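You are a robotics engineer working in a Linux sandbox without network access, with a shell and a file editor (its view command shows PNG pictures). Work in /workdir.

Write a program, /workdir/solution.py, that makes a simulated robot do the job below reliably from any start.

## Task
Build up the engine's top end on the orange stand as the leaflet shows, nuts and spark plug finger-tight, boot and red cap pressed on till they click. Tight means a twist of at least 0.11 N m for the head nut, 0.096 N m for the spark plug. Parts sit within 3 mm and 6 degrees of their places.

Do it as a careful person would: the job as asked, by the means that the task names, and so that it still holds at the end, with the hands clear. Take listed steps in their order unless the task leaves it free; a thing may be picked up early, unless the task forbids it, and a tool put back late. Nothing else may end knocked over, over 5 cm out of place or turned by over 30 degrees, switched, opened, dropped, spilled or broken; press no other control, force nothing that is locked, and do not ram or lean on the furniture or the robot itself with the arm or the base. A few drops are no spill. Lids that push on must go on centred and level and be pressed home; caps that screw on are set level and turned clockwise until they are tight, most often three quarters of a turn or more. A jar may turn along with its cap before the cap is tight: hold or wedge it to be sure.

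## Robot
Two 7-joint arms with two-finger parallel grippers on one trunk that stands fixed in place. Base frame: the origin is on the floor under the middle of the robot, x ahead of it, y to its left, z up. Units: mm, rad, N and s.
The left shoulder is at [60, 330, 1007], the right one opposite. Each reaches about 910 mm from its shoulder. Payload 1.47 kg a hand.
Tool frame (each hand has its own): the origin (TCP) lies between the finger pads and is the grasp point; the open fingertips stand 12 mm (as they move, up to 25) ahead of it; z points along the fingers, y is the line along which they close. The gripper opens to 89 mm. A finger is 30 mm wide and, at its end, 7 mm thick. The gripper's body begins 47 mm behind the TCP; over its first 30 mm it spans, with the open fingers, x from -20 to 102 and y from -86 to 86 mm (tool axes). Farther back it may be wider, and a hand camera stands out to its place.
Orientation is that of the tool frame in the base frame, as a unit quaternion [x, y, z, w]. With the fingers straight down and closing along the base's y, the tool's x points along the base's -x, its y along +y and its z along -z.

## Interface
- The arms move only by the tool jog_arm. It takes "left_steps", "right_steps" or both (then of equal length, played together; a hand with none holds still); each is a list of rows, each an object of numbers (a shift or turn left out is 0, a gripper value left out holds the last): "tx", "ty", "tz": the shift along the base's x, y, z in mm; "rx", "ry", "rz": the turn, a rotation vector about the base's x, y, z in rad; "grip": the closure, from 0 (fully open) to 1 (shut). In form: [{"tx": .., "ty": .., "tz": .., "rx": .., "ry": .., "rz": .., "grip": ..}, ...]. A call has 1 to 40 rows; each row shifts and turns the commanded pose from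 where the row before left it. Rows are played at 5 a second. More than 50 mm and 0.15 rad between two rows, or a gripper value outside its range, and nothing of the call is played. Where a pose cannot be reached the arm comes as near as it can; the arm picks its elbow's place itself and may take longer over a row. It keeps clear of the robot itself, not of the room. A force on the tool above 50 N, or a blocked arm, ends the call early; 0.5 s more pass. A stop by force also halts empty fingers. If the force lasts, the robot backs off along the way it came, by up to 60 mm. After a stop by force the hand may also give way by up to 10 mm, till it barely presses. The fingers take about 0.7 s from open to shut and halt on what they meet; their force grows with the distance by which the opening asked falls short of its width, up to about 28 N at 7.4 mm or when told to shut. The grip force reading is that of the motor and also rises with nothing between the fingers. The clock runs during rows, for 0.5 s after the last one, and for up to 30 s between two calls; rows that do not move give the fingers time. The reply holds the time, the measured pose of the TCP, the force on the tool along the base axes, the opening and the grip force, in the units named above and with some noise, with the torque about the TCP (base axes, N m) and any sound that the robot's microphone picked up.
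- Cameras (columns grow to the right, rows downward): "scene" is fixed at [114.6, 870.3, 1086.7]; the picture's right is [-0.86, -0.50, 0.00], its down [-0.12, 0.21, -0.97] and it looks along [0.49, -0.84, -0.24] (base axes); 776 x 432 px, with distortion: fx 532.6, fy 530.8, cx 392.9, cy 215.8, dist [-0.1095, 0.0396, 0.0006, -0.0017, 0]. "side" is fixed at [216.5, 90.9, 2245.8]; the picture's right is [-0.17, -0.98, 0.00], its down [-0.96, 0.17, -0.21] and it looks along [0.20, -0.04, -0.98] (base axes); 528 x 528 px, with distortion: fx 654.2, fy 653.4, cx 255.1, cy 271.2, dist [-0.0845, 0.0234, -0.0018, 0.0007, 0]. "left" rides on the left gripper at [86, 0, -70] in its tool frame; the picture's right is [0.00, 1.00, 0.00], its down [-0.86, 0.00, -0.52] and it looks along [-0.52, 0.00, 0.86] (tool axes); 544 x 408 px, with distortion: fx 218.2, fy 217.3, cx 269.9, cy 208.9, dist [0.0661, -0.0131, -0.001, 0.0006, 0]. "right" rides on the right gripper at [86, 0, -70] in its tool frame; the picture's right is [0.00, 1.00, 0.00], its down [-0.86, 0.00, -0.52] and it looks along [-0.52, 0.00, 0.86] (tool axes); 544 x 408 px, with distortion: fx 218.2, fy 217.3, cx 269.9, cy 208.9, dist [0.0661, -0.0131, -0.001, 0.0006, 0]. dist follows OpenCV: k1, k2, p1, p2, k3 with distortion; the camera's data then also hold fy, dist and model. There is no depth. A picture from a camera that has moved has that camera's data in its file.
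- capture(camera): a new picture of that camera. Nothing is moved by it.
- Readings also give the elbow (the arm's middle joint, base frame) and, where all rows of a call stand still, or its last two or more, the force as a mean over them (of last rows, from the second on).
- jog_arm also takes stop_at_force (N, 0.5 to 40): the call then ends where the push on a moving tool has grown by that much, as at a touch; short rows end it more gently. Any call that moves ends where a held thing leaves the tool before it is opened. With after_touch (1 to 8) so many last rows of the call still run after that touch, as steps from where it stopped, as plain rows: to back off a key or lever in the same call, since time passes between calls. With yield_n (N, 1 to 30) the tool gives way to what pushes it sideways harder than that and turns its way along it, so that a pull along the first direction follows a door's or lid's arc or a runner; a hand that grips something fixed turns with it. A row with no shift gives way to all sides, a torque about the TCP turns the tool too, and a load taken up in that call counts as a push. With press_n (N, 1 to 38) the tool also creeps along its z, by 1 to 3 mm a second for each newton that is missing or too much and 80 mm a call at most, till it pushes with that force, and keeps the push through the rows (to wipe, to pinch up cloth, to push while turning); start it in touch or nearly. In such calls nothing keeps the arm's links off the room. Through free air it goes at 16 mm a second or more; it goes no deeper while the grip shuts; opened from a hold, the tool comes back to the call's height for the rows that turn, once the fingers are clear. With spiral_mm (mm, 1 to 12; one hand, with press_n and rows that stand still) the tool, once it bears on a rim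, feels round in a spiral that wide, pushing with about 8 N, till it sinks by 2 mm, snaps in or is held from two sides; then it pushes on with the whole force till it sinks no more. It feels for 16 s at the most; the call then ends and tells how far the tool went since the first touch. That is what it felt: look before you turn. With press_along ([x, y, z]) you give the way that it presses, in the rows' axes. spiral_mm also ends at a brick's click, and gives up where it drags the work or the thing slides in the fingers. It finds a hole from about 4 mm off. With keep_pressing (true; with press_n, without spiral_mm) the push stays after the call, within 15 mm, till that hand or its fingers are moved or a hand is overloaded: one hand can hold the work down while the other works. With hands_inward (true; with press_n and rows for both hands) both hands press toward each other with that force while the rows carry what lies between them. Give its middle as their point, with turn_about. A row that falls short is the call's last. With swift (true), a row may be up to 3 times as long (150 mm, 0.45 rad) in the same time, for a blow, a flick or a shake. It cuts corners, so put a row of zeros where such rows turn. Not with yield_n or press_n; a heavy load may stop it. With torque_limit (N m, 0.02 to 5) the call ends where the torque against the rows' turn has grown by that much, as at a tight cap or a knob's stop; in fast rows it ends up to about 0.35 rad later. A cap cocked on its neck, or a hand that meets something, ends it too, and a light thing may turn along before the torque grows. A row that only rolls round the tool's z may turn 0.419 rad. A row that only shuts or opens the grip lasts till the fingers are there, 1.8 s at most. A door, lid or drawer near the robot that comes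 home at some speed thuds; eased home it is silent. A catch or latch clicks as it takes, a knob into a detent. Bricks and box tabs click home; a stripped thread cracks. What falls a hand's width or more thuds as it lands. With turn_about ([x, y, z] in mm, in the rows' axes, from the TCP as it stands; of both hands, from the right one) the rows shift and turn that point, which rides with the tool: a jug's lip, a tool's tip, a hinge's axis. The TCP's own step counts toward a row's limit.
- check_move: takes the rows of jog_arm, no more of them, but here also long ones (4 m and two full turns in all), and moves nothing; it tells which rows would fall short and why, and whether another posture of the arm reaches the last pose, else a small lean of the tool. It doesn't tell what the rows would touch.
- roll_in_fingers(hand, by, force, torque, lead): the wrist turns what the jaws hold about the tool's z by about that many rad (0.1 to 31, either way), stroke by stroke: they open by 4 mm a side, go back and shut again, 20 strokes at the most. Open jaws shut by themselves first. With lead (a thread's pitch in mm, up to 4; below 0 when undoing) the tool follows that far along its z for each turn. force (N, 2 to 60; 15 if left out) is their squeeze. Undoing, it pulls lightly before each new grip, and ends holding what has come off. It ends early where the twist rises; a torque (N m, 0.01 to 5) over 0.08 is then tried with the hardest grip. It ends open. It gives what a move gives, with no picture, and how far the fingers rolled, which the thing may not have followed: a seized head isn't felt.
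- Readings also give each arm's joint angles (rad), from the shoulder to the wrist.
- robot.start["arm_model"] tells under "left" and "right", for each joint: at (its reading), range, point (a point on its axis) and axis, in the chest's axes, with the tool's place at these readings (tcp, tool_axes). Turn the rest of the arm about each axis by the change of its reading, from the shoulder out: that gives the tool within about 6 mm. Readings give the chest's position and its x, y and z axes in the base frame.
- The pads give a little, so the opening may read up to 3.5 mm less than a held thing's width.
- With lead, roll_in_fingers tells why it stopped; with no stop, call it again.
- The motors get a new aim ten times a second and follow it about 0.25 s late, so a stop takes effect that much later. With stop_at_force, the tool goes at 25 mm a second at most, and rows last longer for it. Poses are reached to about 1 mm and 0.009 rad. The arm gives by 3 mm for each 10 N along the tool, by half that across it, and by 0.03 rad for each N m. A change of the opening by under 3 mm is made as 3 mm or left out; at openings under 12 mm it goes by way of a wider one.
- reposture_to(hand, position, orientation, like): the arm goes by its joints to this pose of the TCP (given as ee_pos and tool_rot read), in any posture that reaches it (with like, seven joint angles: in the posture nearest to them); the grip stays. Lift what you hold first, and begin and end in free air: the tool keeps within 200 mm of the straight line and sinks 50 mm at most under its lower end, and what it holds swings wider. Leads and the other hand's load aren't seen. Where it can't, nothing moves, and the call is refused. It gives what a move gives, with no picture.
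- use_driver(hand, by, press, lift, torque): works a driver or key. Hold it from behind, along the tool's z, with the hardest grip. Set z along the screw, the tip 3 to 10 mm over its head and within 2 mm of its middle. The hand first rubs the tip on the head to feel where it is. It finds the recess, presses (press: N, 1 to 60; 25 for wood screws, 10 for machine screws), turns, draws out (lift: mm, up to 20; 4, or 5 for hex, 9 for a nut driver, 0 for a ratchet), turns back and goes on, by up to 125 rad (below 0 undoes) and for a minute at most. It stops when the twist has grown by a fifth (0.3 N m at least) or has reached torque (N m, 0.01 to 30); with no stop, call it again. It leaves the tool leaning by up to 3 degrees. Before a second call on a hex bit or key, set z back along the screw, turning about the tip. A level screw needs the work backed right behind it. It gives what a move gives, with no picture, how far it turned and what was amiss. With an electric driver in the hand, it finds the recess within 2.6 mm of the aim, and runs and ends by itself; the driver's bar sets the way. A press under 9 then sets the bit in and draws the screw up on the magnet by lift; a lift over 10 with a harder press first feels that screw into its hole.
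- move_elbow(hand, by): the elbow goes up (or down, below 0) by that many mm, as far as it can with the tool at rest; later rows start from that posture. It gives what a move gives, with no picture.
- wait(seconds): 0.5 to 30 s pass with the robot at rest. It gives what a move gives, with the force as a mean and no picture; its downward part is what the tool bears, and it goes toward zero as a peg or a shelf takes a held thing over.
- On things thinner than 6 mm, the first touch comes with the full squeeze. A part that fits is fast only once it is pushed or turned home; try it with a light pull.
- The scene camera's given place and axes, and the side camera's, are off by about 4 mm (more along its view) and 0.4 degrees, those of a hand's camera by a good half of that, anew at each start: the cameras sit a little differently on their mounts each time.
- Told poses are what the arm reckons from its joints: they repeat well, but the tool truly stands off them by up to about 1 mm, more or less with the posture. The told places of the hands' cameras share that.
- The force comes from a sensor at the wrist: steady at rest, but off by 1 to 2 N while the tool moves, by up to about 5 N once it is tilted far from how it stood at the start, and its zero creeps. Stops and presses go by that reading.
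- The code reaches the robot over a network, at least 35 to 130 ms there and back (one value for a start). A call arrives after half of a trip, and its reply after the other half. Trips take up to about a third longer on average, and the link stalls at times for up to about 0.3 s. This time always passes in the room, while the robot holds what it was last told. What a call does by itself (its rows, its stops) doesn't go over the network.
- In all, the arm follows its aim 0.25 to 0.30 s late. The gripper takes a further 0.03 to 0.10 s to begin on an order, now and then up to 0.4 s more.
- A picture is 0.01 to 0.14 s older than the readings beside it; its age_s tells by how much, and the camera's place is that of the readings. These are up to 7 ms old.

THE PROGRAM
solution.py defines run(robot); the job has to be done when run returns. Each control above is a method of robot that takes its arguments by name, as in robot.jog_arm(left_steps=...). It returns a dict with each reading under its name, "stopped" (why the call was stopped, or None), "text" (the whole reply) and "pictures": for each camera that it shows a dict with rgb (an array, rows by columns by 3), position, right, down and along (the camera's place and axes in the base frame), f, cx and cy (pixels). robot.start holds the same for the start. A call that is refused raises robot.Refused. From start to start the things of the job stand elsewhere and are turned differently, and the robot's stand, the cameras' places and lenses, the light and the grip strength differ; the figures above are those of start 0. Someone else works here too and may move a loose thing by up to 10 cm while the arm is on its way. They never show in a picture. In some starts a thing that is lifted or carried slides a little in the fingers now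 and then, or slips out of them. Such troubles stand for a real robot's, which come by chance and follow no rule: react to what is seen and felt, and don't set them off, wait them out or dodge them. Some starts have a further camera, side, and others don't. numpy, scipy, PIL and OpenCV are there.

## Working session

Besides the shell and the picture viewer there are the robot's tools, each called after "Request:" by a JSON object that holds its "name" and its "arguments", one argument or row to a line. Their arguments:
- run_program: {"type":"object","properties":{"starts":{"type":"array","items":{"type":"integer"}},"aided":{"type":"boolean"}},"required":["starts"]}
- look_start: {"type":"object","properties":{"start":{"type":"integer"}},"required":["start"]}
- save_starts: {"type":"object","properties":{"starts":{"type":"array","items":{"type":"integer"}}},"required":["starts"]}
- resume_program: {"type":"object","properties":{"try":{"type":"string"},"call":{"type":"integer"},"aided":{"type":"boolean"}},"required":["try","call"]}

Start 0 reads:
time: 0.0
left_ee_pos: [432.4, 164.6, 1036.8]
left_tool_rot: [-0.001, 1.0, 0.0, 0.0]
left_ft_force: [0.0, 0.0, 0.0]
left_moment: [0.0, 0.0, 0.0]
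left_opening: 88.8
left_gripper_force: 0.0
left_joint angles: [0.693, -0.248, -0.244, 2.091, -0.061, 1.293, -2.669]
left_elbow: [51.1, 353.9, 1303.8]
right_ee_pos: [421.6, -190.8, 1072.8]
right_tool_rot: [0.0, 1.0, 0.0, 0.001]
right_ft_force: [0.0, 0.0, 0.0]
right_moment: [0.0, 0.0, 0.0]
right_opening: 88.8
right_gripper_force: 0.0
right_joint angles: [1.426, -0.511, -0.82, 2.039, -0.368, 1.475, -2.431]
right_elbow: [82.0, -447.0, 1279.8]
chest position: [0.0, -0.2, 1006.9]
chest axes: [[1.0, 0.0004, 0.0], [-0.0004, 1.0, 0.0], [0.0, 0.0, 1.0]]
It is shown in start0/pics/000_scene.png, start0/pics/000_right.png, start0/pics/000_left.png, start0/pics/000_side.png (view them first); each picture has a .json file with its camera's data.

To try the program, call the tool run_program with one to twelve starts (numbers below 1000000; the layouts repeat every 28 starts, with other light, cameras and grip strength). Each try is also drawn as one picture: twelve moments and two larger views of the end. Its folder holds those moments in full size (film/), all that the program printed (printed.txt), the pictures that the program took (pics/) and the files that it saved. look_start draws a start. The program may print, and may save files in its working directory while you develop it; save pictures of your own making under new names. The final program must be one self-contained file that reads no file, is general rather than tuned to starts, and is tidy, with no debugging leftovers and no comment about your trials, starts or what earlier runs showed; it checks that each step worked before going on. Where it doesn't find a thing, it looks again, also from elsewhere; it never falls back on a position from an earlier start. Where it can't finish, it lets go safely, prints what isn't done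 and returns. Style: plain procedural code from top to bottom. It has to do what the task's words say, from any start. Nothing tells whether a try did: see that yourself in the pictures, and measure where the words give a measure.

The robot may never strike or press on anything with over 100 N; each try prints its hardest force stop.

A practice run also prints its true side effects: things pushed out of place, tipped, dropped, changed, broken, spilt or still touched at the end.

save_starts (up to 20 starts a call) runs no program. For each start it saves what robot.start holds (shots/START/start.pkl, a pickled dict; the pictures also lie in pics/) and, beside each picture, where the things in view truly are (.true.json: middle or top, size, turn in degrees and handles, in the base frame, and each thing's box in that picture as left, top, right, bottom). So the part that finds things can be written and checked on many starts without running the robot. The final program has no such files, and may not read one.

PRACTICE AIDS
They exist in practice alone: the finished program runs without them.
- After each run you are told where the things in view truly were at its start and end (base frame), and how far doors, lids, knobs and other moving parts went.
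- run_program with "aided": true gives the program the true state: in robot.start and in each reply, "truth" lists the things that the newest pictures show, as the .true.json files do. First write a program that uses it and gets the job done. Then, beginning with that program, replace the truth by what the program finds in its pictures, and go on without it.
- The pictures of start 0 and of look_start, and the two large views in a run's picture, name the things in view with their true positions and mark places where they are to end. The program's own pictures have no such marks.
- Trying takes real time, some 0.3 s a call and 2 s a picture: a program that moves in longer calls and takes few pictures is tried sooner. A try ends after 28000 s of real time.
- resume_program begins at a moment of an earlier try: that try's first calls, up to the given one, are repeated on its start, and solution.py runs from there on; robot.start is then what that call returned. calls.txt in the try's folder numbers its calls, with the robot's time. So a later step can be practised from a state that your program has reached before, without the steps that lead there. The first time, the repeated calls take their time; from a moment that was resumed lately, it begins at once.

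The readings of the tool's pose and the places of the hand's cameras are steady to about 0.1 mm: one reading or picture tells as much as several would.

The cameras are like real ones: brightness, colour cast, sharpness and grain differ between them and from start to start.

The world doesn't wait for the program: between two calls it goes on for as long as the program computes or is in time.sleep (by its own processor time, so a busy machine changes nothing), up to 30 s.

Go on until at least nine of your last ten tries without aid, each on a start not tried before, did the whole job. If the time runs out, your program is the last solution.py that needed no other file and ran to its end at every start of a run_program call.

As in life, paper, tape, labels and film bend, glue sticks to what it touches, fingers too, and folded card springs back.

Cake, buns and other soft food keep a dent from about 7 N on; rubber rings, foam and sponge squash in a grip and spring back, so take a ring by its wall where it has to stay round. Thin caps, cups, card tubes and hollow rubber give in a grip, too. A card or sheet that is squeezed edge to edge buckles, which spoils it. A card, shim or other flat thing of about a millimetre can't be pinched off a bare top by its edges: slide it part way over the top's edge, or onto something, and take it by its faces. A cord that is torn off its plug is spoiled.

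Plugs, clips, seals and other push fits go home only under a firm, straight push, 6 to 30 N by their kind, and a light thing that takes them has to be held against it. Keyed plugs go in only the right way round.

```bash
cd /workdir; ls -laR . | head -60; cat start0/pics/*.json; nproc; free -g; python3 -c "import numpy, scipy, cv2, PIL; print(numpy.__version__, scipy.__version__, cv2.__version__, PIL.__version__)"
```

```text
.:
total 16
drwxr-xr-x  4 agent agent 4096 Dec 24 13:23 .
drwxr-xr-x 22 root  root  4096 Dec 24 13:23 ..
drwxr-xr-x  2 agent agent 4096 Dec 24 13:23 pics
drwxr-xr-x  3 agent agent 4096 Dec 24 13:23 start0

./pics:
total 8
drwxr-xr-x 2 agent agent 4096 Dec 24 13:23 .
drwxr-xr-x 4 agent agent 4096 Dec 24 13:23 ..

./start0:
total 12
drwxr-xr-x 3 agent agent 4096 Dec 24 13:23 .
drwxr-xr-x 4 agent agent 4096 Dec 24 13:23 ..
drwxr-xr-x 2 agent agent 4096 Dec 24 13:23 pics

./start0/pics:
total 1608
drwxr-xr-x 2 agent agent   4096 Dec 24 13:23 .
drwxr-xr-x 3 agent agent   4096 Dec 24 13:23 ..
-rw-r--r-- 1 agent agent    268 Jan  1  1970 000_left.json
-rw-r--r-- 1 agent agent 335886 Jan  1  1970 000_left.png
-rw-r--r-- 1 agent agent    273 Jan  1  1970 000_right.json
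-rw-r--r-- 1 agent agent 340767 Jan  1  1970 000_right.png
-rw-r--r-- 1 agent agent    274 Jan  1  1970 000_scene.json
-rw-r--r-- 1 agent agent 498437 Jan  1  1970 000_scene.png
-rw-r--r-- 1 agent agent    273 Jan  1  1970 000_side.json
-rw-r--r-- 1 agent agent 437595 Jan  1  1970 000_side.png
{"position": [347.0, 164.6, 1107.5], "right": [-0.0, 1.0, -0.0016], "down": [0.856, 0.0008, 0.5168], "along": [0.5169, -0.0013, -0.856], "f": 218.2, "cx": 269.9, "cy": 208.9, "fy": 217.3, "dist": [0.0661, -0.0131, -0.001, 0.0006, 0], "model": "radial", "age_s": 0.083}{"position": [335.8, -190.8, 1143.5], "right": [0.0008, 1.0, -0.001], "down": [0.8552, -0.0002, 0.5183], "along": [0.5183, -0.0013, -0.8552], "f": 218.2, "cx": 269.9, "cy": 208.9, "fy": 217.3, "dist": [0.0661, -0.0131, -0.001, 0.0006, 0], "model": "radial", "age_s": 0.068}{"position": [114.6, 870.3, 1086.7], "right": [-0.8649, -0.5019, 0.0], "down": [-0.1196, 0.2061, -0.9712], "along": [0.4875, -0.84, -0.2383], "f": 532.6, "cx": 392.9, "cy": 215.8, "fy": 530.8, "dist": [-0.1095, 0.0396, 0.0006, -0.0017, 0], "model": "radial", "age_s": 0.084}{"position": [216.5, 90.9, 2245.8], "right": [-0.173, -0.9849, 0.0], "down": [-0.9638, 0.1693, -0.206], "along": [0.2029, -0.0356, -0.9786], "f": 654.2, "cx": 255.1, "cy": 271.2, "fy": 653.4, "dist": [-0.0845, 0.0234, -0.0018, 0.0007, 0], "model": "radial", "age_s": 0.093}2
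               total        used        free      shared  buff/cache   available
Mem:               3           0           3           0           0           3
Swap:              0           0           0
2.3.5 1.16.1 4.12.0 12.3.0
```

View /workdir/start0/pics/000_scene.png

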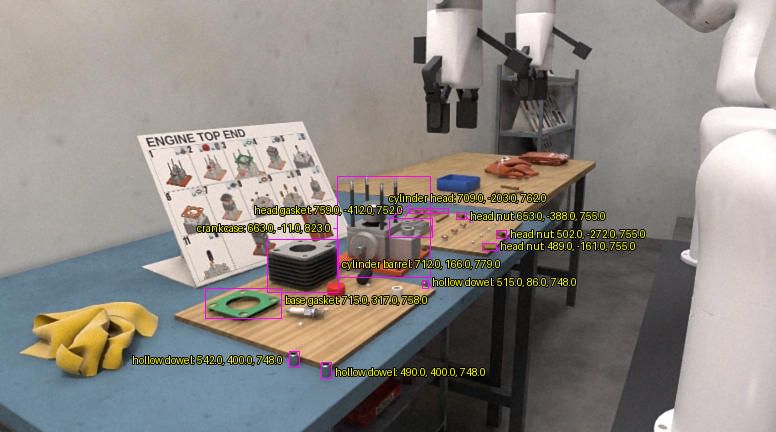

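View /workdir/start0/pics/000_right.png

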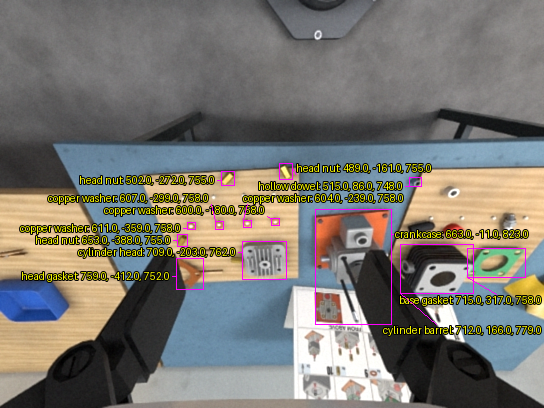

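View /workdir/start0/pics/000_left.png

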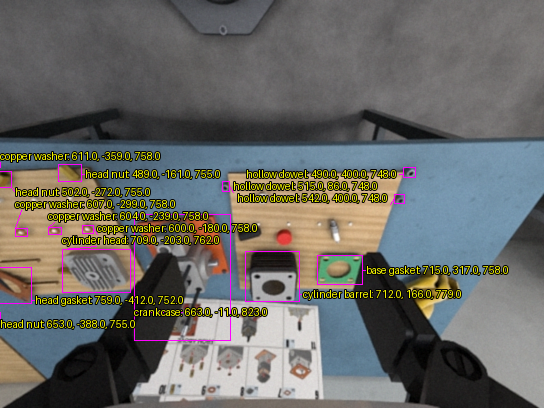

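View /workdir/start0/pics/000_side.png

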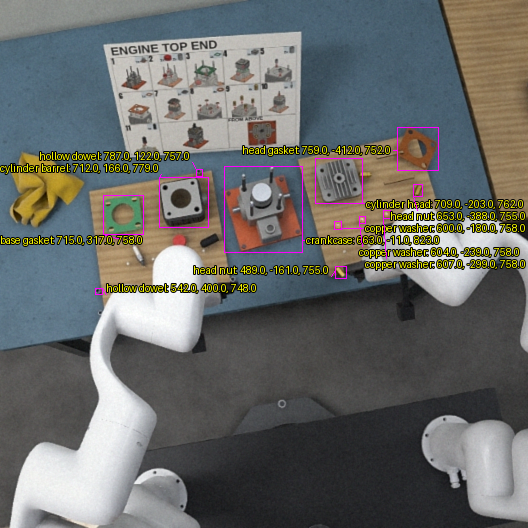

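Request:
{"name": "save_starts", "arguments": {
  "starts": [0,1,2,3,4,5,6,7,8,9,10,11,12,13,14,15,16,17,18,19]
}}

```text
shots/0: start.pkl, pics/000_scene.true.json, pics/000_right.true.json, pics/000_left.true.json, pics/000_side.true.json
shots/1: start.pkl, pics/000_scene.true.json, pics/000_right.true.json, pics/000_left.true.json, pics/000_side.true.json
shots/2: start.pkl, pics/000_scene.true.json, pics/000_right.true.json, pics/000_left.true.json, pics/000_side.true.json
shots/3: start.pkl, pics/000_scene.true.json, pics/000_right.true.json, pics/000_left.true.json, pics/000_side.true.json
shots/4: start.pkl, pics/000_scene.true.json, pics/000_right.true.json, pics/000_left.true.json, pics/000_side.true.json
shots/5: start.pkl, pics/000_scene.true.json, pics/000_right.true.json, pics/000_left.true.json, pics/000_side.true.json
shots/6: start.pkl, pics/000_scene.true.json, pics/000_right.true.json, pics/000_left.true.json, pics/000_side.true.json
shots/7: start.pkl, pics/000_scene.true.json, pics/000_right.true.json, pics/000_left.true.json, pics/000_side.true.json
shots/8: start.pkl, pics/000_scene.true.json, pics/000_right.true.json, pics/000_left.true.json, pics/000_side.true.json
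shots/9: start.pkl, pics/000_scene.true.json, pics/000_right.true.json, pics/000_left.true.json, pics/000_side.true.json
shots/10: start.pkl, pics/000_scene.true.json, pics/000_right.true.json, pics/000_left.true.json, pics/000_side.true.json
shots/11: start.pkl, pics/000_scene.true.json, pics/000_right.true.json, pics/000_left.true.json, pics/000_side.true.json
shots/12: start.pkl, pics/000_scene.true.json, pics/000_right.true.json, pics/000_left.true.json, pics/000_side.true.json
shots/13: start.pkl, pics/000_scene.true.json, pics/000_right.true.json, pics/000_left.true.json, pics/000_side.true.json
shots/14: start.pkl, pics/000_scene.true.json, pics/000_right.true.json, pics/000_left.true.json, pics/000_side.true.json
shots/15: start.pkl, pics/000_scene.true.json, pics/000_right.true.json, pics/000_left.true.json, pics/000_side.true.json
shots/16: start.pkl, pics/000_scene.true.json, pics/000_right.true.json, pics/000_left.true.json, pics/000_side.true.json
shots/17: start.pkl, pics/000_scene.true.json, pics/000_right.true.json, pics/000_left.true.json, pics/000_side.true.json
shots/18: start.pkl, pics/000_scene.true.json, pics/000_right.true.json, pics/000_left.true.json, pics/000_side.true.json
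shots/19: start.pkl, pics/000_scene.true.json, pics/000_right.true.json, pics/000_left.true.json, pics/000_side.true.json
```

Request:
{"name": "save_starts", "arguments": {
  "starts": [20,21,22,23,24,25,26,27]
}}

```text
shots/20: start.pkl, pics/000_scene.true.json, pics/000_right.true.json, pics/000_left.true.json, pics/000_side.true.json
shots/21: start.pkl, pics/000_scene.true.json, pics/000_right.true.json, pics/000_left.true.json, pics/000_side.true.json
shots/22: start.pkl, pics/000_scene.true.json, pics/000_right.true.json, pics/000_left.true.json, pics/000_side.true.json
shots/23: start.pkl, pics/000_scene.true.json, pics/000_right.true.json, pics/000_left.true.json, pics/000_side.true.json
shots/24: start.pkl, pics/000_scene.true.json, pics/000_right.true.json, pics/000_left.true.json, pics/000_side.true.json
shots/25: start.pkl, pics/000_scene.true.json, pics/000_right.true.json, pics/000_left.true.json, pics/000_side.true.json
shots/26: start.pkl, pics/000_scene.true.json, pics/000_right.true.json, pics/000_left.true.json, pics/000_side.true.json
shots/27: start.pkl, pics/000_scene.true.json, pics/000_right.true.json, pics/000_left.true.json, pics/000_side.true.json
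```

```bash
cd /workdir; ls shots/0 shots/0/pics; cat shots/0/pics/000_side.true.json; echo; python3 -c "
import pickle
d=pickle.load(open('shots/0/start.pkl','rb'))
for k,v in d.items():
    if k=='pictures':
        for c,p in v.items(): print(c,{a:(b if a!='rgb' else b.shape) for a,b in p.items()})
    else: print(k,repr(v))
"
```

```text
shots/0:
pics
start.pkl

shots/0/pics:
000_left.json
000_left.png
000_left.true.json
000_right.json
000_right.png
000_right.true.json
000_scene.json
000_scene.png
000_scene.true.json
000_side.json
000_side.png
000_side.true.json
{"time_s": 0.0, "things": [{"name": "crankcase", "centre": [663.0, -11.0, 823.0], "size": [150.0, 154.0, 167.0], "yaw": -84.0, "tilt": 0, "foot_top_z": [740.0, 907.0], "box": [224, 166, 302, 252]}, {"name": "base gasket", "centre": [715.0, 317.0, 758.0], "size": [86.0, 86.0, 2.0], "yaw": -90.0, "tilt": 0, "foot_top_z": [757.0, 758.0], "box": [103, 195, 143, 234]}, {"name": "cylinder barrel", "centre": [712.0, 166.0, 779.0], "size": [104.0, 92.0, 60.0], "yaw": -90.0, "tilt": 0, "foot_top_z": [749.0, 809.0], "box": [159, 177, 208, 227]}, {"name": "hollow dowel", "centre": [787.0, 122.0, 757.0], "size": [12.0, 12.0, 16.0], "yaw": -152.0, "tilt": 0, "foot_top_z": [749.0, 765.0], "box": [196, 169, 202, 176]}, {"name": "hollow dowel", "centre": [490.0, 400.0, 748.0], "size": [12.0, 12.0, 16.0], "yaw": 176.0, "tilt": 0, "foot_top_z": [740.0, 756.0]}, {"name": "hollow dowel", "centre": [542.0, 400.0, 748.0], "size": [12.0, 12.0, 16.0], "yaw": 127.0, "tilt": 0, "foot_top_z": [740.0, 756.0], "box": [95, 288, 102, 294]}, {"name": "hollow dowel", "centre": [515.0, 86.0, 748.0], "size": [12.0, 12.0, 16.0], "yaw": 27.0, "tilt": 0, "foot_top_z": [740.0, 756.0]}, {"name": "head gasket", "centre": [759.0, -412.0, 752.0], "size":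 [86.0, 86.0, 2.0], "yaw": -36.0, "tilt": 12, "foot_top_z": [739.0, 765.0], "box": [397, 127, 438, 170]}, {"name": "cylinder head", "centre": [709.0, -203.0, 762.0], "size": [94.0, 94.0, 26.0], "yaw": -87.0, "tilt": 0, "foot_top_z": [749.0, 775.0], "box": [315, 158, 362, 203]}, {"name": "copper washer", "centre": [600.0, -180.0, 758.0], "size": [17.0, 17.0, 2.0], "yaw": -87.0, "tilt": 0, "foot_top_z": [757.0, 759.0], "box": [334, 221, 341, 229]}, {"name": "copper washer", "centre": [604.0, -239.0, 758.0], "size": [17.0, 17.0, 2.0], "yaw": -87.0, "tilt": 0, "foot_top_z": [757.0, 759.0], "box": [359, 216, 365, 223]}, {"name": "copper washer", "centre": [607.0, -299.0, 758.0], "size": [17.0, 17.0, 2.0], "yaw": -87.0, "tilt": 0, "foot_top_z": [757.0, 759.0], "box": [383, 210, 390, 218]}, {"name": "copper washer", "centre": [611.0, -359.0, 758.0], "size": [17.0, 17.0, 2.0], "yaw": -87.0, "tilt": 0, "foot_top_z": [757.0, 759.0]}, {"name": "head nut", "centre": [489.0, -161.0, 755.0], "size": [15.0, 13.0, 27.0], "yaw": 118.0, "tilt": 90, "foot_top_z": [749.0, 762.0], "box": [335, 266, 346, 278]}, {"name": "head nut", "centre": [653.0, -388.0, 755.0], "size": [15.0, 13.0, 27.0], "yaw": 55.0, "tilt": 90, "foot_top_z": [749.0, 762.0], "box": [413, 184, 422, 196]}, {"name": "head nut", "centre": [502.0, -272.0, 755.0], "size": [15.0, 13.0, 27.0], "yaw": 45.0, "tilt": 90, "foot_top_z": [749.0, 762.0]}]}
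stopped None
text 'time: 0.0\nleft_ee_pos: [432.4, 164.6, 1036.8]\nleft_tool_rot: [-0.001, 1.0, 0.0, 0.0]\nleft_ft_force: [0.0, 0.0, 0.0]\nleft_moment: [0.0, 0.0, 0.0]\nleft_opening: 88.8\nleft_gripper_force: 0.0\nleft_joint angles: [0.693, -0.248, -0.244, 2.091, -0.061, 1.293, -2.669]\nleft_elbow: [51.1, 353.9, 1303.8]\nright_ee_pos: [421.6, -190.8, 1072.8]\nright_tool_rot: [0.0, 1.0, 0.0, 0.001]\nright_ft_force: [0.0, 0.0, 0.0]\nright_moment: [0.0, 0.0, 0.0]\nright_opening: 88.8\nright_gripper_force: 0.0\nright_joint angles: [1.426, -0.511, -0.82, 2.039, -0.368, 1.475, -2.431]\nright_elbow: [82.0, -447.0, 1279.8]\nchest position: [0.0, -0.2, 1006.9]\nchest axes: [[1.0, 0.0004, 0.0], [-0.0004, 1.0, 0.0], [0.0, 0.0, 1.0]]'
time 0.0
left_ee_pos [432.4, 164.6, 1036.8]
left_tool_rot [-0.001, 1.0, 0.0, 0.0]
left_ft_force [0.0, 0.0, 0.0]
left_moment [0.0, 0.0, 0.0]
left_opening 88.8
left_gripper_force 0.0
left_joint angles [0.693, -0.248, -0.244, 2.091, -0.061, 1.293, -2.669]
left_elbow [51.1, 353.9, 1303.8]
right_ee_pos [421.6, -190.8, 1072.8]
right_tool_rot [0.0, 1.0, 0.0, 0.001]
right_ft_force [0.0, 0.0, 0.0]
right_moment [0.0, 0.0, 0.0]
right_opening 88.8
right_gripper_force 0.0
right_joint angles [1.426, -0.511, -0.82, 2.039, -0.368, 1.475, -2.431]
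right_elbow [82.0, -447.0, 1279.8]
chest position [0.0, -0.2, 1006.9]
chest axes [[1.0, 0.0004, 0.0], [-0.0004, 1.0, 0.0], [0.0, 0.0, 1.0]]
scene {'position': array([ 114.6,  870.3, 1086.7]), 'right': array([-0.8649, -0.5019,  0.    ]), 'down': array([-0.1196,  0.2061, -0.9712]), 'along': array([ 0.4875, -0.84  , -0.2383]), 'f': 532.6, 'cx': 392.9, 'cy': 215.8, 'fy': 530.8, 'dist': array([-0.1095,  0.0396,  0.0006, -0.0017,  0.    ]), 'model': 'radial', 'age_s': 0.084, 'rgb': (432, 776, 3)}
right {'position': array([ 335.8, -190.8, 1143.5]), 'right': array([ 8.e-04,  1.e+00, -1.e-03]), 'down': array([ 8.552e-01, -2.000e-04,  5.183e-01]), 'along': array([ 0.5183, -0.0013, -0.8552]), 'f': 218.2, 'cx': 269.9, 'cy': 208.9, 'fy': 217.3, 'dist': array([ 0.0661, -0.0131, -0.001 ,  0.0006,  0.    ]), 'model': 'radial', 'age_s': 0.068, 'rgb': (408, 544, 3)}
left {'position': array([ 347. ,  164.6, 1107.5]), 'right': array([-0.    ,  1.    , -0.0016]), 'down': array([8.560e-01, 8.000e-04, 5.168e-01]), 'along': array([ 0.5169, -0.0013, -0.856 ]), 'f': 218.2, 'cx': 269.9, 'cy': 208.9, 'fy': 217.3, 'dist': array([ 0.0661, -0.0131, -0.001 ,  0.0006,  0.    ]), 'model': 'radial', 'age_s': 0.083, 'rgb': (408, 544, 3)}
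side {'position': array([ 216.5,   90.9, 2245.8]), 'right': array([-0.173 , -0.9849,  0.    ]), 'down': array([-0.9638,  0.1693, -0.206 ]), 'along': array([ 0.2029, -0.0356, -0.9786]), 'f': 654.2, 'cx': 255.1, 'cy': 271.2, 'fy': 653.4, 'dist': array([-0.0845,  0.0234, -0.0018,  0.0007,  0.    ]), 'model': 'radial', 'age_s': 0.093, 'rgb': (528, 528, 3)}
arm_model {'left': {'at': [0.69255, -0.24836, -0.24417, 2.0916, -0.06178, 1.29277, -2.66826], 'range': [[-3.05433, 3.05433], [-2.02458, 2.05949], [-3.05433, 3.05433], [-0.05236, 3.15905], [-3.05433, 3.05433], [-1.65806, 3.10669], [-3.05433, 3.05433]], 'point': [[60.0, 330.0, 0.0], [60.0, 330.0, 0.0], [4.6, 376.0, 284.0], [50.7, 354.2, 296.5], [365.0, 198.9, 276.6], [365.0, 198.9, 276.6], [432.6, 164.4, 179.5]], 'axis': [[0.0, 0.0, -1.0], [0.6385, 0.7696, 0.0], [0.1892, -0.157, -0.9693], [0.4391, 0.8964, -0.0595], [-0.856, 0.4376, 0.2753], [0.4551, 0.8904, -0.0002], [0.0008, -0.0002, 1.0]], 'slides': [False, False, False, False, False, False, False], 'tcp': [432.5, 164.4, 29.7], 'tool_axes': [[-1.0, -0.0008, 0.0008], [-0.0008, 1.0, 0.0002], [-0.0008, 0.0002, -1.0]]}, 'right': {'at': [1.42611, -0.51156, -0.8203, 2.0382, -0.36792, 1.4748, -2.43089], 'range': [[-3.05433, 3.05433], [-2.02458, 2.05949], [-3.05433, 3.05433], [-0.05236, 3.15905], [-3.05433, 3.05433], [-1.65806, 3.10669], [-3.05433, 3.05433]], 'point': [[60.0, -330.0, 0.0], [60.0, -330.0, 0.0], [39.3, -471.9, 255.5], [81.8, -446.6, 273.0], [363.6, -240.8, 312.6], [363.6, -240.8, 312.6], [421.3, -191.1, 215.7]], 'axis': [[0.0, 0.0, 1.0], [-0.9895, 0.1442, 0.0], [-0.0706, -0.4844, 0.872], [-0.5829, 0.7294, 0.358], [0.7545, 0.6495, -0.0947], [-0.6524, 0.7579, 0.0], [0.0009, 0.0008, -1.0]], 'slides': [False, False, False, False, False, False, False], 'tcp': [421.4, -191.0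, 65.9], 'tool_axes': [[-1.0, 0.0, -0.0009], [0.0, 1.0, 0.0008], [0.0009, 0.0008, -1.0]]}}
```

Request:
{"name": "look_start", "arguments": {
  "start": 1
}}

```text
time: 0.0
left_ee_pos: [444.7, 128.4, 1050.8]
left_tool_rot: [0.0, 1.0, 0.0, 0.0]
left_ft_force: [0.0, 0.0, 0.0]
left_moment: [0.0, 0.0, 0.0]
left_opening: 88.8
left_gripper_force: 0.1
left_joint angles: [0.843, -0.162, -0.33, 1.967, -0.054, 1.328, -2.613]
left_elbow: [73.9, 340.1, 1304.0]
right_ee_pos: [389.2, -250.4, 1071.9]
right_tool_rot: [0.0, 1.0, -0.001, 0.0]
right_ft_force: [0.0, 0.0, 0.0]
right_moment: [0.0, 0.0, 0.0]
right_opening: 88.8
right_gripper_force: 0.1
right_joint angles: [1.292, -0.721, -0.728, 2.164, -0.456, 1.559, -2.433]
right_elbow: [49.1, -497.0, 1253.1]
chest position: [0.0, 0.1, 1007.0]
chest axes: [[1.0, 0.0004, 0.0], [-0.0004, 1.0, 0.0], [0.0, 0.0, 1.0]]
pictures: runs/003_start1/pics/000_scene.png, runs/003_start1/pics/000_right.png, runs/003_start1/pics/000_left.png, runs/003_start1/pics/000_side.png
```

```bash
cd /workdir; mkdir -p tmp; python3 -c "
import cv2,numpy as np
for k in range(0,28,12):
    ims=[]
    for s in range(k,min(k+12,28)):
        im=cv2.imread(f'shots/{s}/pics/000_side.png')
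        im=cv2.resize(im,(528,528))
        cv2.putText(im,str(s),(5,25),0,0.9,(0,0,255),2)
        ims.append(im)
    while len(ims)<12: ims.append(ims[0]*0)
    cv2.imwrite(f'tmp/side{k}.png',np.vstack([np.hstack(ims[i:i+4]) for i in (0,4,8)]))
im=cv2.imread('shots/0/pics/000_scene.png')
cv2.imwrite('tmp/sc.png',cv2.resize(im[100:400,120:520],None,fx=4,fy=4,interpolation=cv2.INTER_CUBIC))
"
```

```text
(no output)
```

View /workdir/tmp/side0.png

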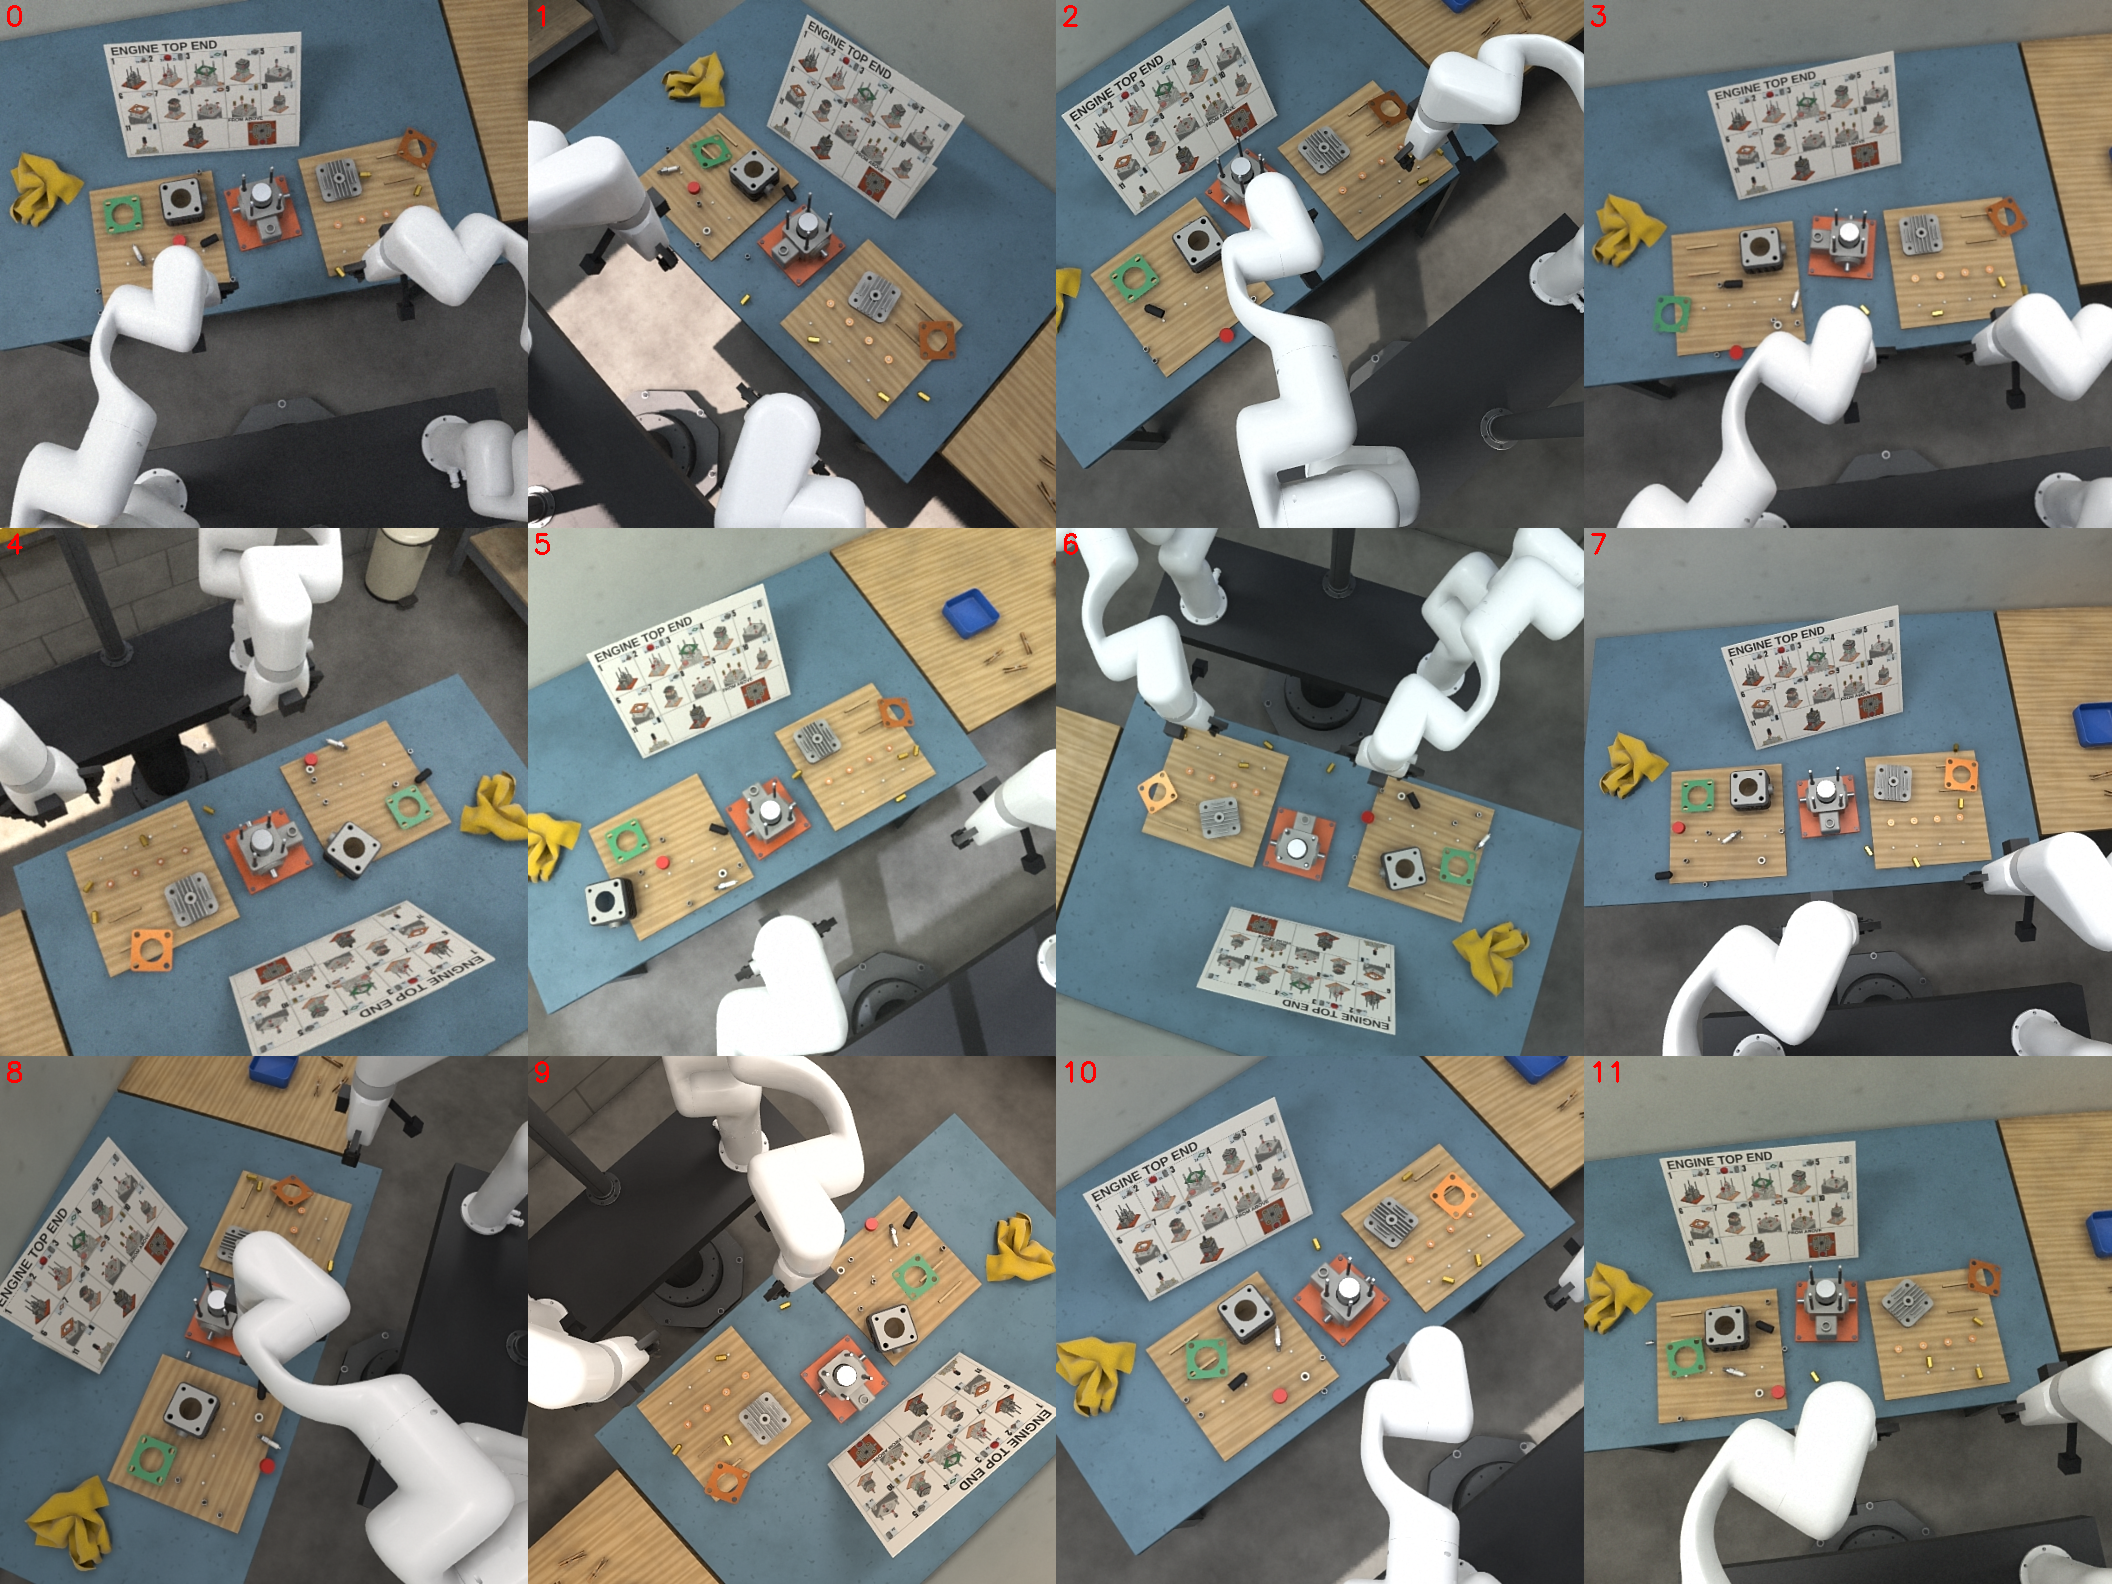

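View /workdir/tmp/sc.png

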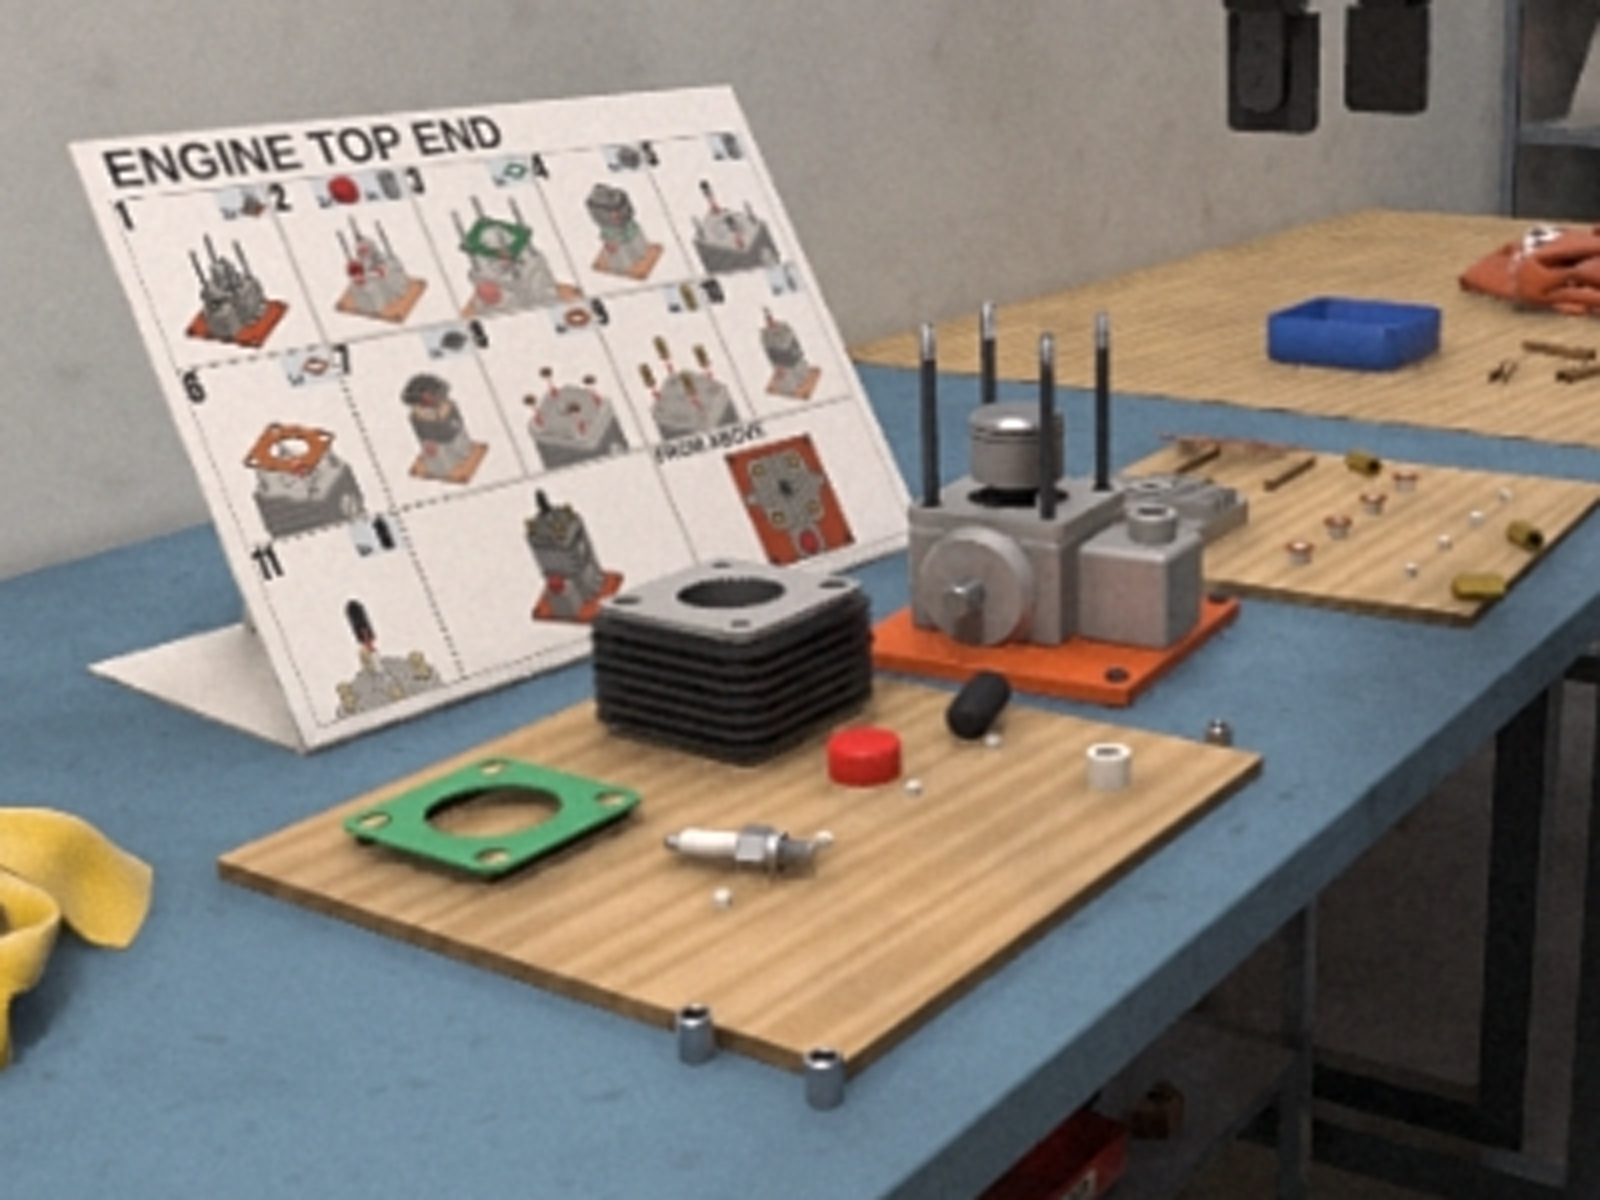

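```bash
cd /workdir; cat > tmp/tab.py <<'E'
import json,glob,collections
T={}
for s in range(28):
    seen={}
    for f in glob.glob(f'shots/{s}/pics/*.true.json'):
        for t in json.load(open(f))['things']:
            seen[(t['name'],tuple(t['centre']))]=t
    T[s]=list(seen.values())
names=collections.Counter(t['name'] for s in T for t in T[s])
print(names)
for n in ['crankcase','base gasket','cylinder barrel','head gasket','cylinder head']:
    print(n)
    for s in T:
        print('  ',s,[( [int(c) for c in t['centre']],int(t['yaw']),t['tilt'],[int(c) for c in t['foot_top_z']]) for t in T[s] if t['name']==n], [t['size'] for t in T[s] if t['name']==n] if s<3 else '')
E
python3 tmp/tab.py; ls shots/*/pics/000_side.png | wc -l
```

```text
Counter({'hollow dowel': 112, 'copper washer': 111, 'head nut': 85, 'crankcase': 28, 'base gasket': 28, 'cylinder barrel': 28, 'head gasket': 28, 'cylinder head': 28})
crankcase
   0 [([663, -11, 823], -84, 0, [740, 907])] [[150.0, 154.0, 167.0]]
   1 [([722, 20, 823], -93, 0, [740, 907])] [[150.0, 154.0, 167.0]]
   2 [([672, 81, 823], -79, 0, [740, 907])] [[150.0, 154.0, 167.0]]
   3 [([707, 79, 823], 169, 0, [740, 907])] 
   4 [([563, 126, 823], -180, 0, [740, 907])] 
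   5 [([700, 93, 823], 94, 0, [740, 907])] 
   6 [([597, 112, 823], -88, 0, [740, 907])] 
   7 [([663, 127, 823], -88, 0, [740, 907])] 
   8 [([581, 174, 823], -90, 0, [740, 907])] 
   9 [([651, 125, 823], 87, 0, [740, 907])] 
   10 [([673, 133, 823], 98, 0, [740, 907])] 
   11 [([716, 75, 823], -97, 0, [740, 907])] 
   12 [([642, 32, 823], -89, 0, [740, 907])] 
   13 [([592, 34, 823], -87, 0, [740, 907])] 
   14 [([625, 126, 823], -103, 0, [740, 907])] 
   15 [([559, 22, 823], -86, 0, [740, 907])] 
   16 [([604, 121, 823], -92, 0, [740, 907])] 
   17 [([683, 33, 823], -18, 0, [740, 907])] 
   18 [([669, 29, 823], -86, 0, [740, 907])] 
   19 [([717, 127, 823], -78, 0, [740, 907])] 
   20 [([667, 138, 823], -92, 0, [740, 907])] 
   21 [([619, 29, 823], -101, 0, [740, 907])] 
   22 [([681, 185, 823], -83, 0, [740, 907])] 
   23 [([760, 91, 823], -91, 0, [740, 907])] 
   24 [([505, 40, 823], 92, 0, [740, 907])] 
   25 [([624, 76, 823], -105, 0, [740, 907])] 
   26 [([706, 136, 823], 6, 0, [740, 907])] 
   27 [([686, 37, 823], 92, 0, [740, 907])] 
base gasket
   0 [([715, 317, 758], -90, 0, [757, 758])] [[86.0, 86.0, 2.0]]
   1 [([740, 363, 757], -16, 8, [749, 765])] [[86.0, 86.0, 2.0]]
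   2 [([665, 417, 758], -90, 0, [757, 758])] [[86.0, 86.0, 2.0]]
   3 [([592, 500, 748], 78, 9, [740, 757])] 
   4 [([615, 467, 758], -90, 0, [757, 758])] 
   5 [([815, 417, 758], -90, 0, [757, 758])] 
   6 [([531, 510, 755], -173, 6, [749, 762])] 
   7 [([715, 467, 758], -90, 0, [757, 758])] 
   8 [([615, 529, 758], -90, 0, [757, 758])] 
   9 [([586, 420, 755], 175, 6, [749, 761])] 
   10 [([741, 446, 755], 58, 6, [749, 762])] 
   11 [([639, 421, 756], -174, 2, [754, 759])] 
   12 [([615, 375, 758], -178, 10, [749, 766])] 
   13 [([593, 393, 755], -107, 7, [749, 760])] 
   14 [([683, 481, 755], 169, 7, [749, 760])] 
   15 [([566, 351, 756], -12, 7, [749, 763])] 
   16 [([615, 467, 758], -90, 0, [757, 758])] 
   17 [([715, 367, 758], -90, 0, [757, 758])] 
   18 [([715, 367, 758], -90, 0, [757, 758])] 
   19 [([641, 459, 756], -70, 2, [754, 759])] 
   20 [([664, 477, 758], -91, 0, [757, 758])] 
   21 [([571, 375, 757], 12, 8, [749, 765])] 
   22 [([652, 587, 751], -100, 12, [740, 762])] 
   23 [([690, 455, 754], -145, 5, [749, 760])] 
   24 [([606, 376, 758], -54, 0, [757, 758])] 
   25 [([715, 417, 758], -90, 0, [757, 758])] 
   26 [([759, 477, 758], -177, 0, [757, 758])] 
   27 [([767, 402, 758], 177, 0, [757, 758])] 
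cylinder barrel
   0 [([712, 166, 779], -90, 0, [749, 809])] [[104.0, 92.0, 60.0]]
   1 [([762, 216, 779], -90, 0, [749, 809])] [[104.0, 92.0, 60.0]]
   2 [([632, 254, 779], -5, 0, [749, 809])] [[104.0, 92.0, 60.0]]
   3 [([712, 266, 779], -90, 0, [749, 809])] 
   4 [([646, 285, 779], -154, 0, [749, 809])] 
   5 [([690, 507, 777], 164, 8, [739, 815])] 
   6 [([581, 371, 779], -60, 0, [749, 809])] 
   7 [([712, 316, 779], -90, 0, [749, 809])] 
   8 [([570, 410, 779], 86, 0, [749, 809])] 
   9 [([641, 283, 779], -24, 0, [749, 809])] 
   10 [([762, 316, 779], -90, 0, [749, 809])] 
   11 [([695, 313, 779], -1, 0, [749, 809])] 
   12 [([627, 179, 779], -1, 0, [749, 809])] 
   13 [([613, 198, 779], -37, 0, [749, 809])] 
   14 [([697, 330, 779], -70, 0, [749, 809])] 
   15 [([620, 180, 779], -97, 0, [749, 809])] 
   16 [([593, 289, 779], -71, 0, [749, 809])] 
   17 [([685, 241, 779], -83, 0, [749, 809])] 
   18 [([681, 201, 779], -32, 0, [749, 809])] 
   19 [([682, 329, 779], -93, 0, [749, 809])] 
   20 [([684, 297, 779], 91, 0, [749, 809])] 
   21 [([612, 216, 779], -90, 0, [749, 809])] 
   22 [([712, 383, 779], -173, 0, [749, 809])] 
   23 [([826, 242, 779], -172, 0, [749, 809])] 
   24 [([657, 192, 779], 11, 0, [749, 809])] 
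   25 [([546, 512, 776], 88, 9, [738, 814])] 
   26 [([760, 345, 779], -89, 0, [749, 809])] 
   27 [([759, 244, 779], -3, 0, [749, 809])] 
head gasket
   0 [([759, -412, 752], -36, 12, [739, 765])] [[86.0, 86.0, 2.0]]
   1 [([773, -363, 754], -42, 12, [741, 768])] [[86.0, 86.0, 2.0]]
   2 [([626, -314, 754], 85, 12, [744, 765])] [[86.0, 86.0, 2.0]]
   3 [([736, -333, 751], 21, 11, [740, 762])] 
   4 [([655, -192, 753], -115, 12, [740, 765])] 
   5 [([784, -337, 750], 70, 11, [740, 760])] 
   6 [([581, -275, 752], -42, 11, [739, 764])] 
   7 [([720, -233, 758], -102, 0, [757, 758])] 
   8 [([551, -209, 754], 149, 12, [741, 767])] 
   9 [([646, -247, 754], 113, 12, [741, 766])] 
   10 [([714, -227, 756], 11, 7, [749, 763])] 
   11 [([757, -327, 751], 163, 11, [740, 762])] 
   12 [([712, -301, 756], -29, 12, [743, 768])] 
   13 [([650, -308, 758], -19, 0, [757, 758])] 
   14 [([632, -201, 758], 104, 9, [748, 768])] 
   15 [([661, -334, 755], 174, 6, [748, 762])] 
   16 [([674, -245, 751], 158, 11, [740, 762])] 
   17 [([695, -355, 755], 158, 9, [745, 764])] 
   18 [([630, -369, 754], 40, 9, [743, 764])] 
   19 [([680, -186, 755], 20, 7, [749, 761])] 
   20 [([630, -162, 755], -3, 7, [749, 761])] 
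   21 [([481, -384, 750], -75, 10, [740, 760])] 
   22 [([683, -197, 755], -89, 7, [749, 761])] 
   23 [([775, -312, 754], -33, 12, [741, 767])] 
   24 [([607, -270, 758], 173, 0, [757, 759])] 
   25 [([782, -232, 752], 56, 12, [739, 764])] 
   26 [([740, -242, 755], -113, 7, [747, 763])] 
   27 [([675, -313, 759], 30, 2, [757, 761])] 
cylinder head
   0 [([709, -203, 762], -87, 0, [749, 775])] [[94.0, 94.0, 26.0]]
   1 [([746, -193, 762], 102, 0, [749, 775])] [[94.0, 94.0, 26.0]]
   2 [([639, -115, 762], -90, 0, [749, 775])] [[94.0, 94.0, 26.0]]
   3 [([712, -112, 762], -90, 0, [749, 775])] 
   4 [([593, -73, 762], -90, 0, [749, 775])] 
   5 [([812, -112, 762], -90, 0, [749, 775])] 
   6 [([595, -99, 762], 27, 0, [749, 775])] 
   7 [([710, -48, 762], 81, 0, [749, 775])] 
   8 [([615, -9, 762], -90, 0, [749, 775])] 
   9 [([592, -77, 762], -92, 0, [749, 775])] 
   10 [([748, -66, 762], 101, 0, [749, 775])] 
   11 [([710, -122, 762], -143, 0, [749, 775])] 
   12 [([662, -162, 762], -90, 0, [749, 775])] 
   13 [([601, -194, 762], 3, 0, [749, 775])] 
   14 [([712, -62, 762], -90, 0, [749, 775])] 
   15 [([620, -184, 762], 54, 0, [749, 775])] 
   16 [([597, -90, 762], -139, 0, [749, 775])] 
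   17 [([572, -389, 762], 1, 11, [740, 784])] 
   18 [([716, -184, 762], -102, 0, [749, 775])] 
   19 [([712, -62, 762], -90, 0, [749, 775])] 
   20 [([653, -48, 762], -85, 0, [749, 775])] 
   21 [([576, -161, 762], -93, 0, [749, 775])] 
   22 [([695, -31, 762], -154, 0, [749, 775])] 
   23 [([744, -135, 762], -88, 0, [749, 775])] 
   24 [([612, -162, 762], -90, 0, [749, 775])] 
   25 [([678, -107, 762], -93, 0, [749, 775])] 
   26 [([755, -98, 762], 82, 0, [749, 775])] 
   27 [([762, -162, 762], -90, 0, [749, 775])] 
28
```

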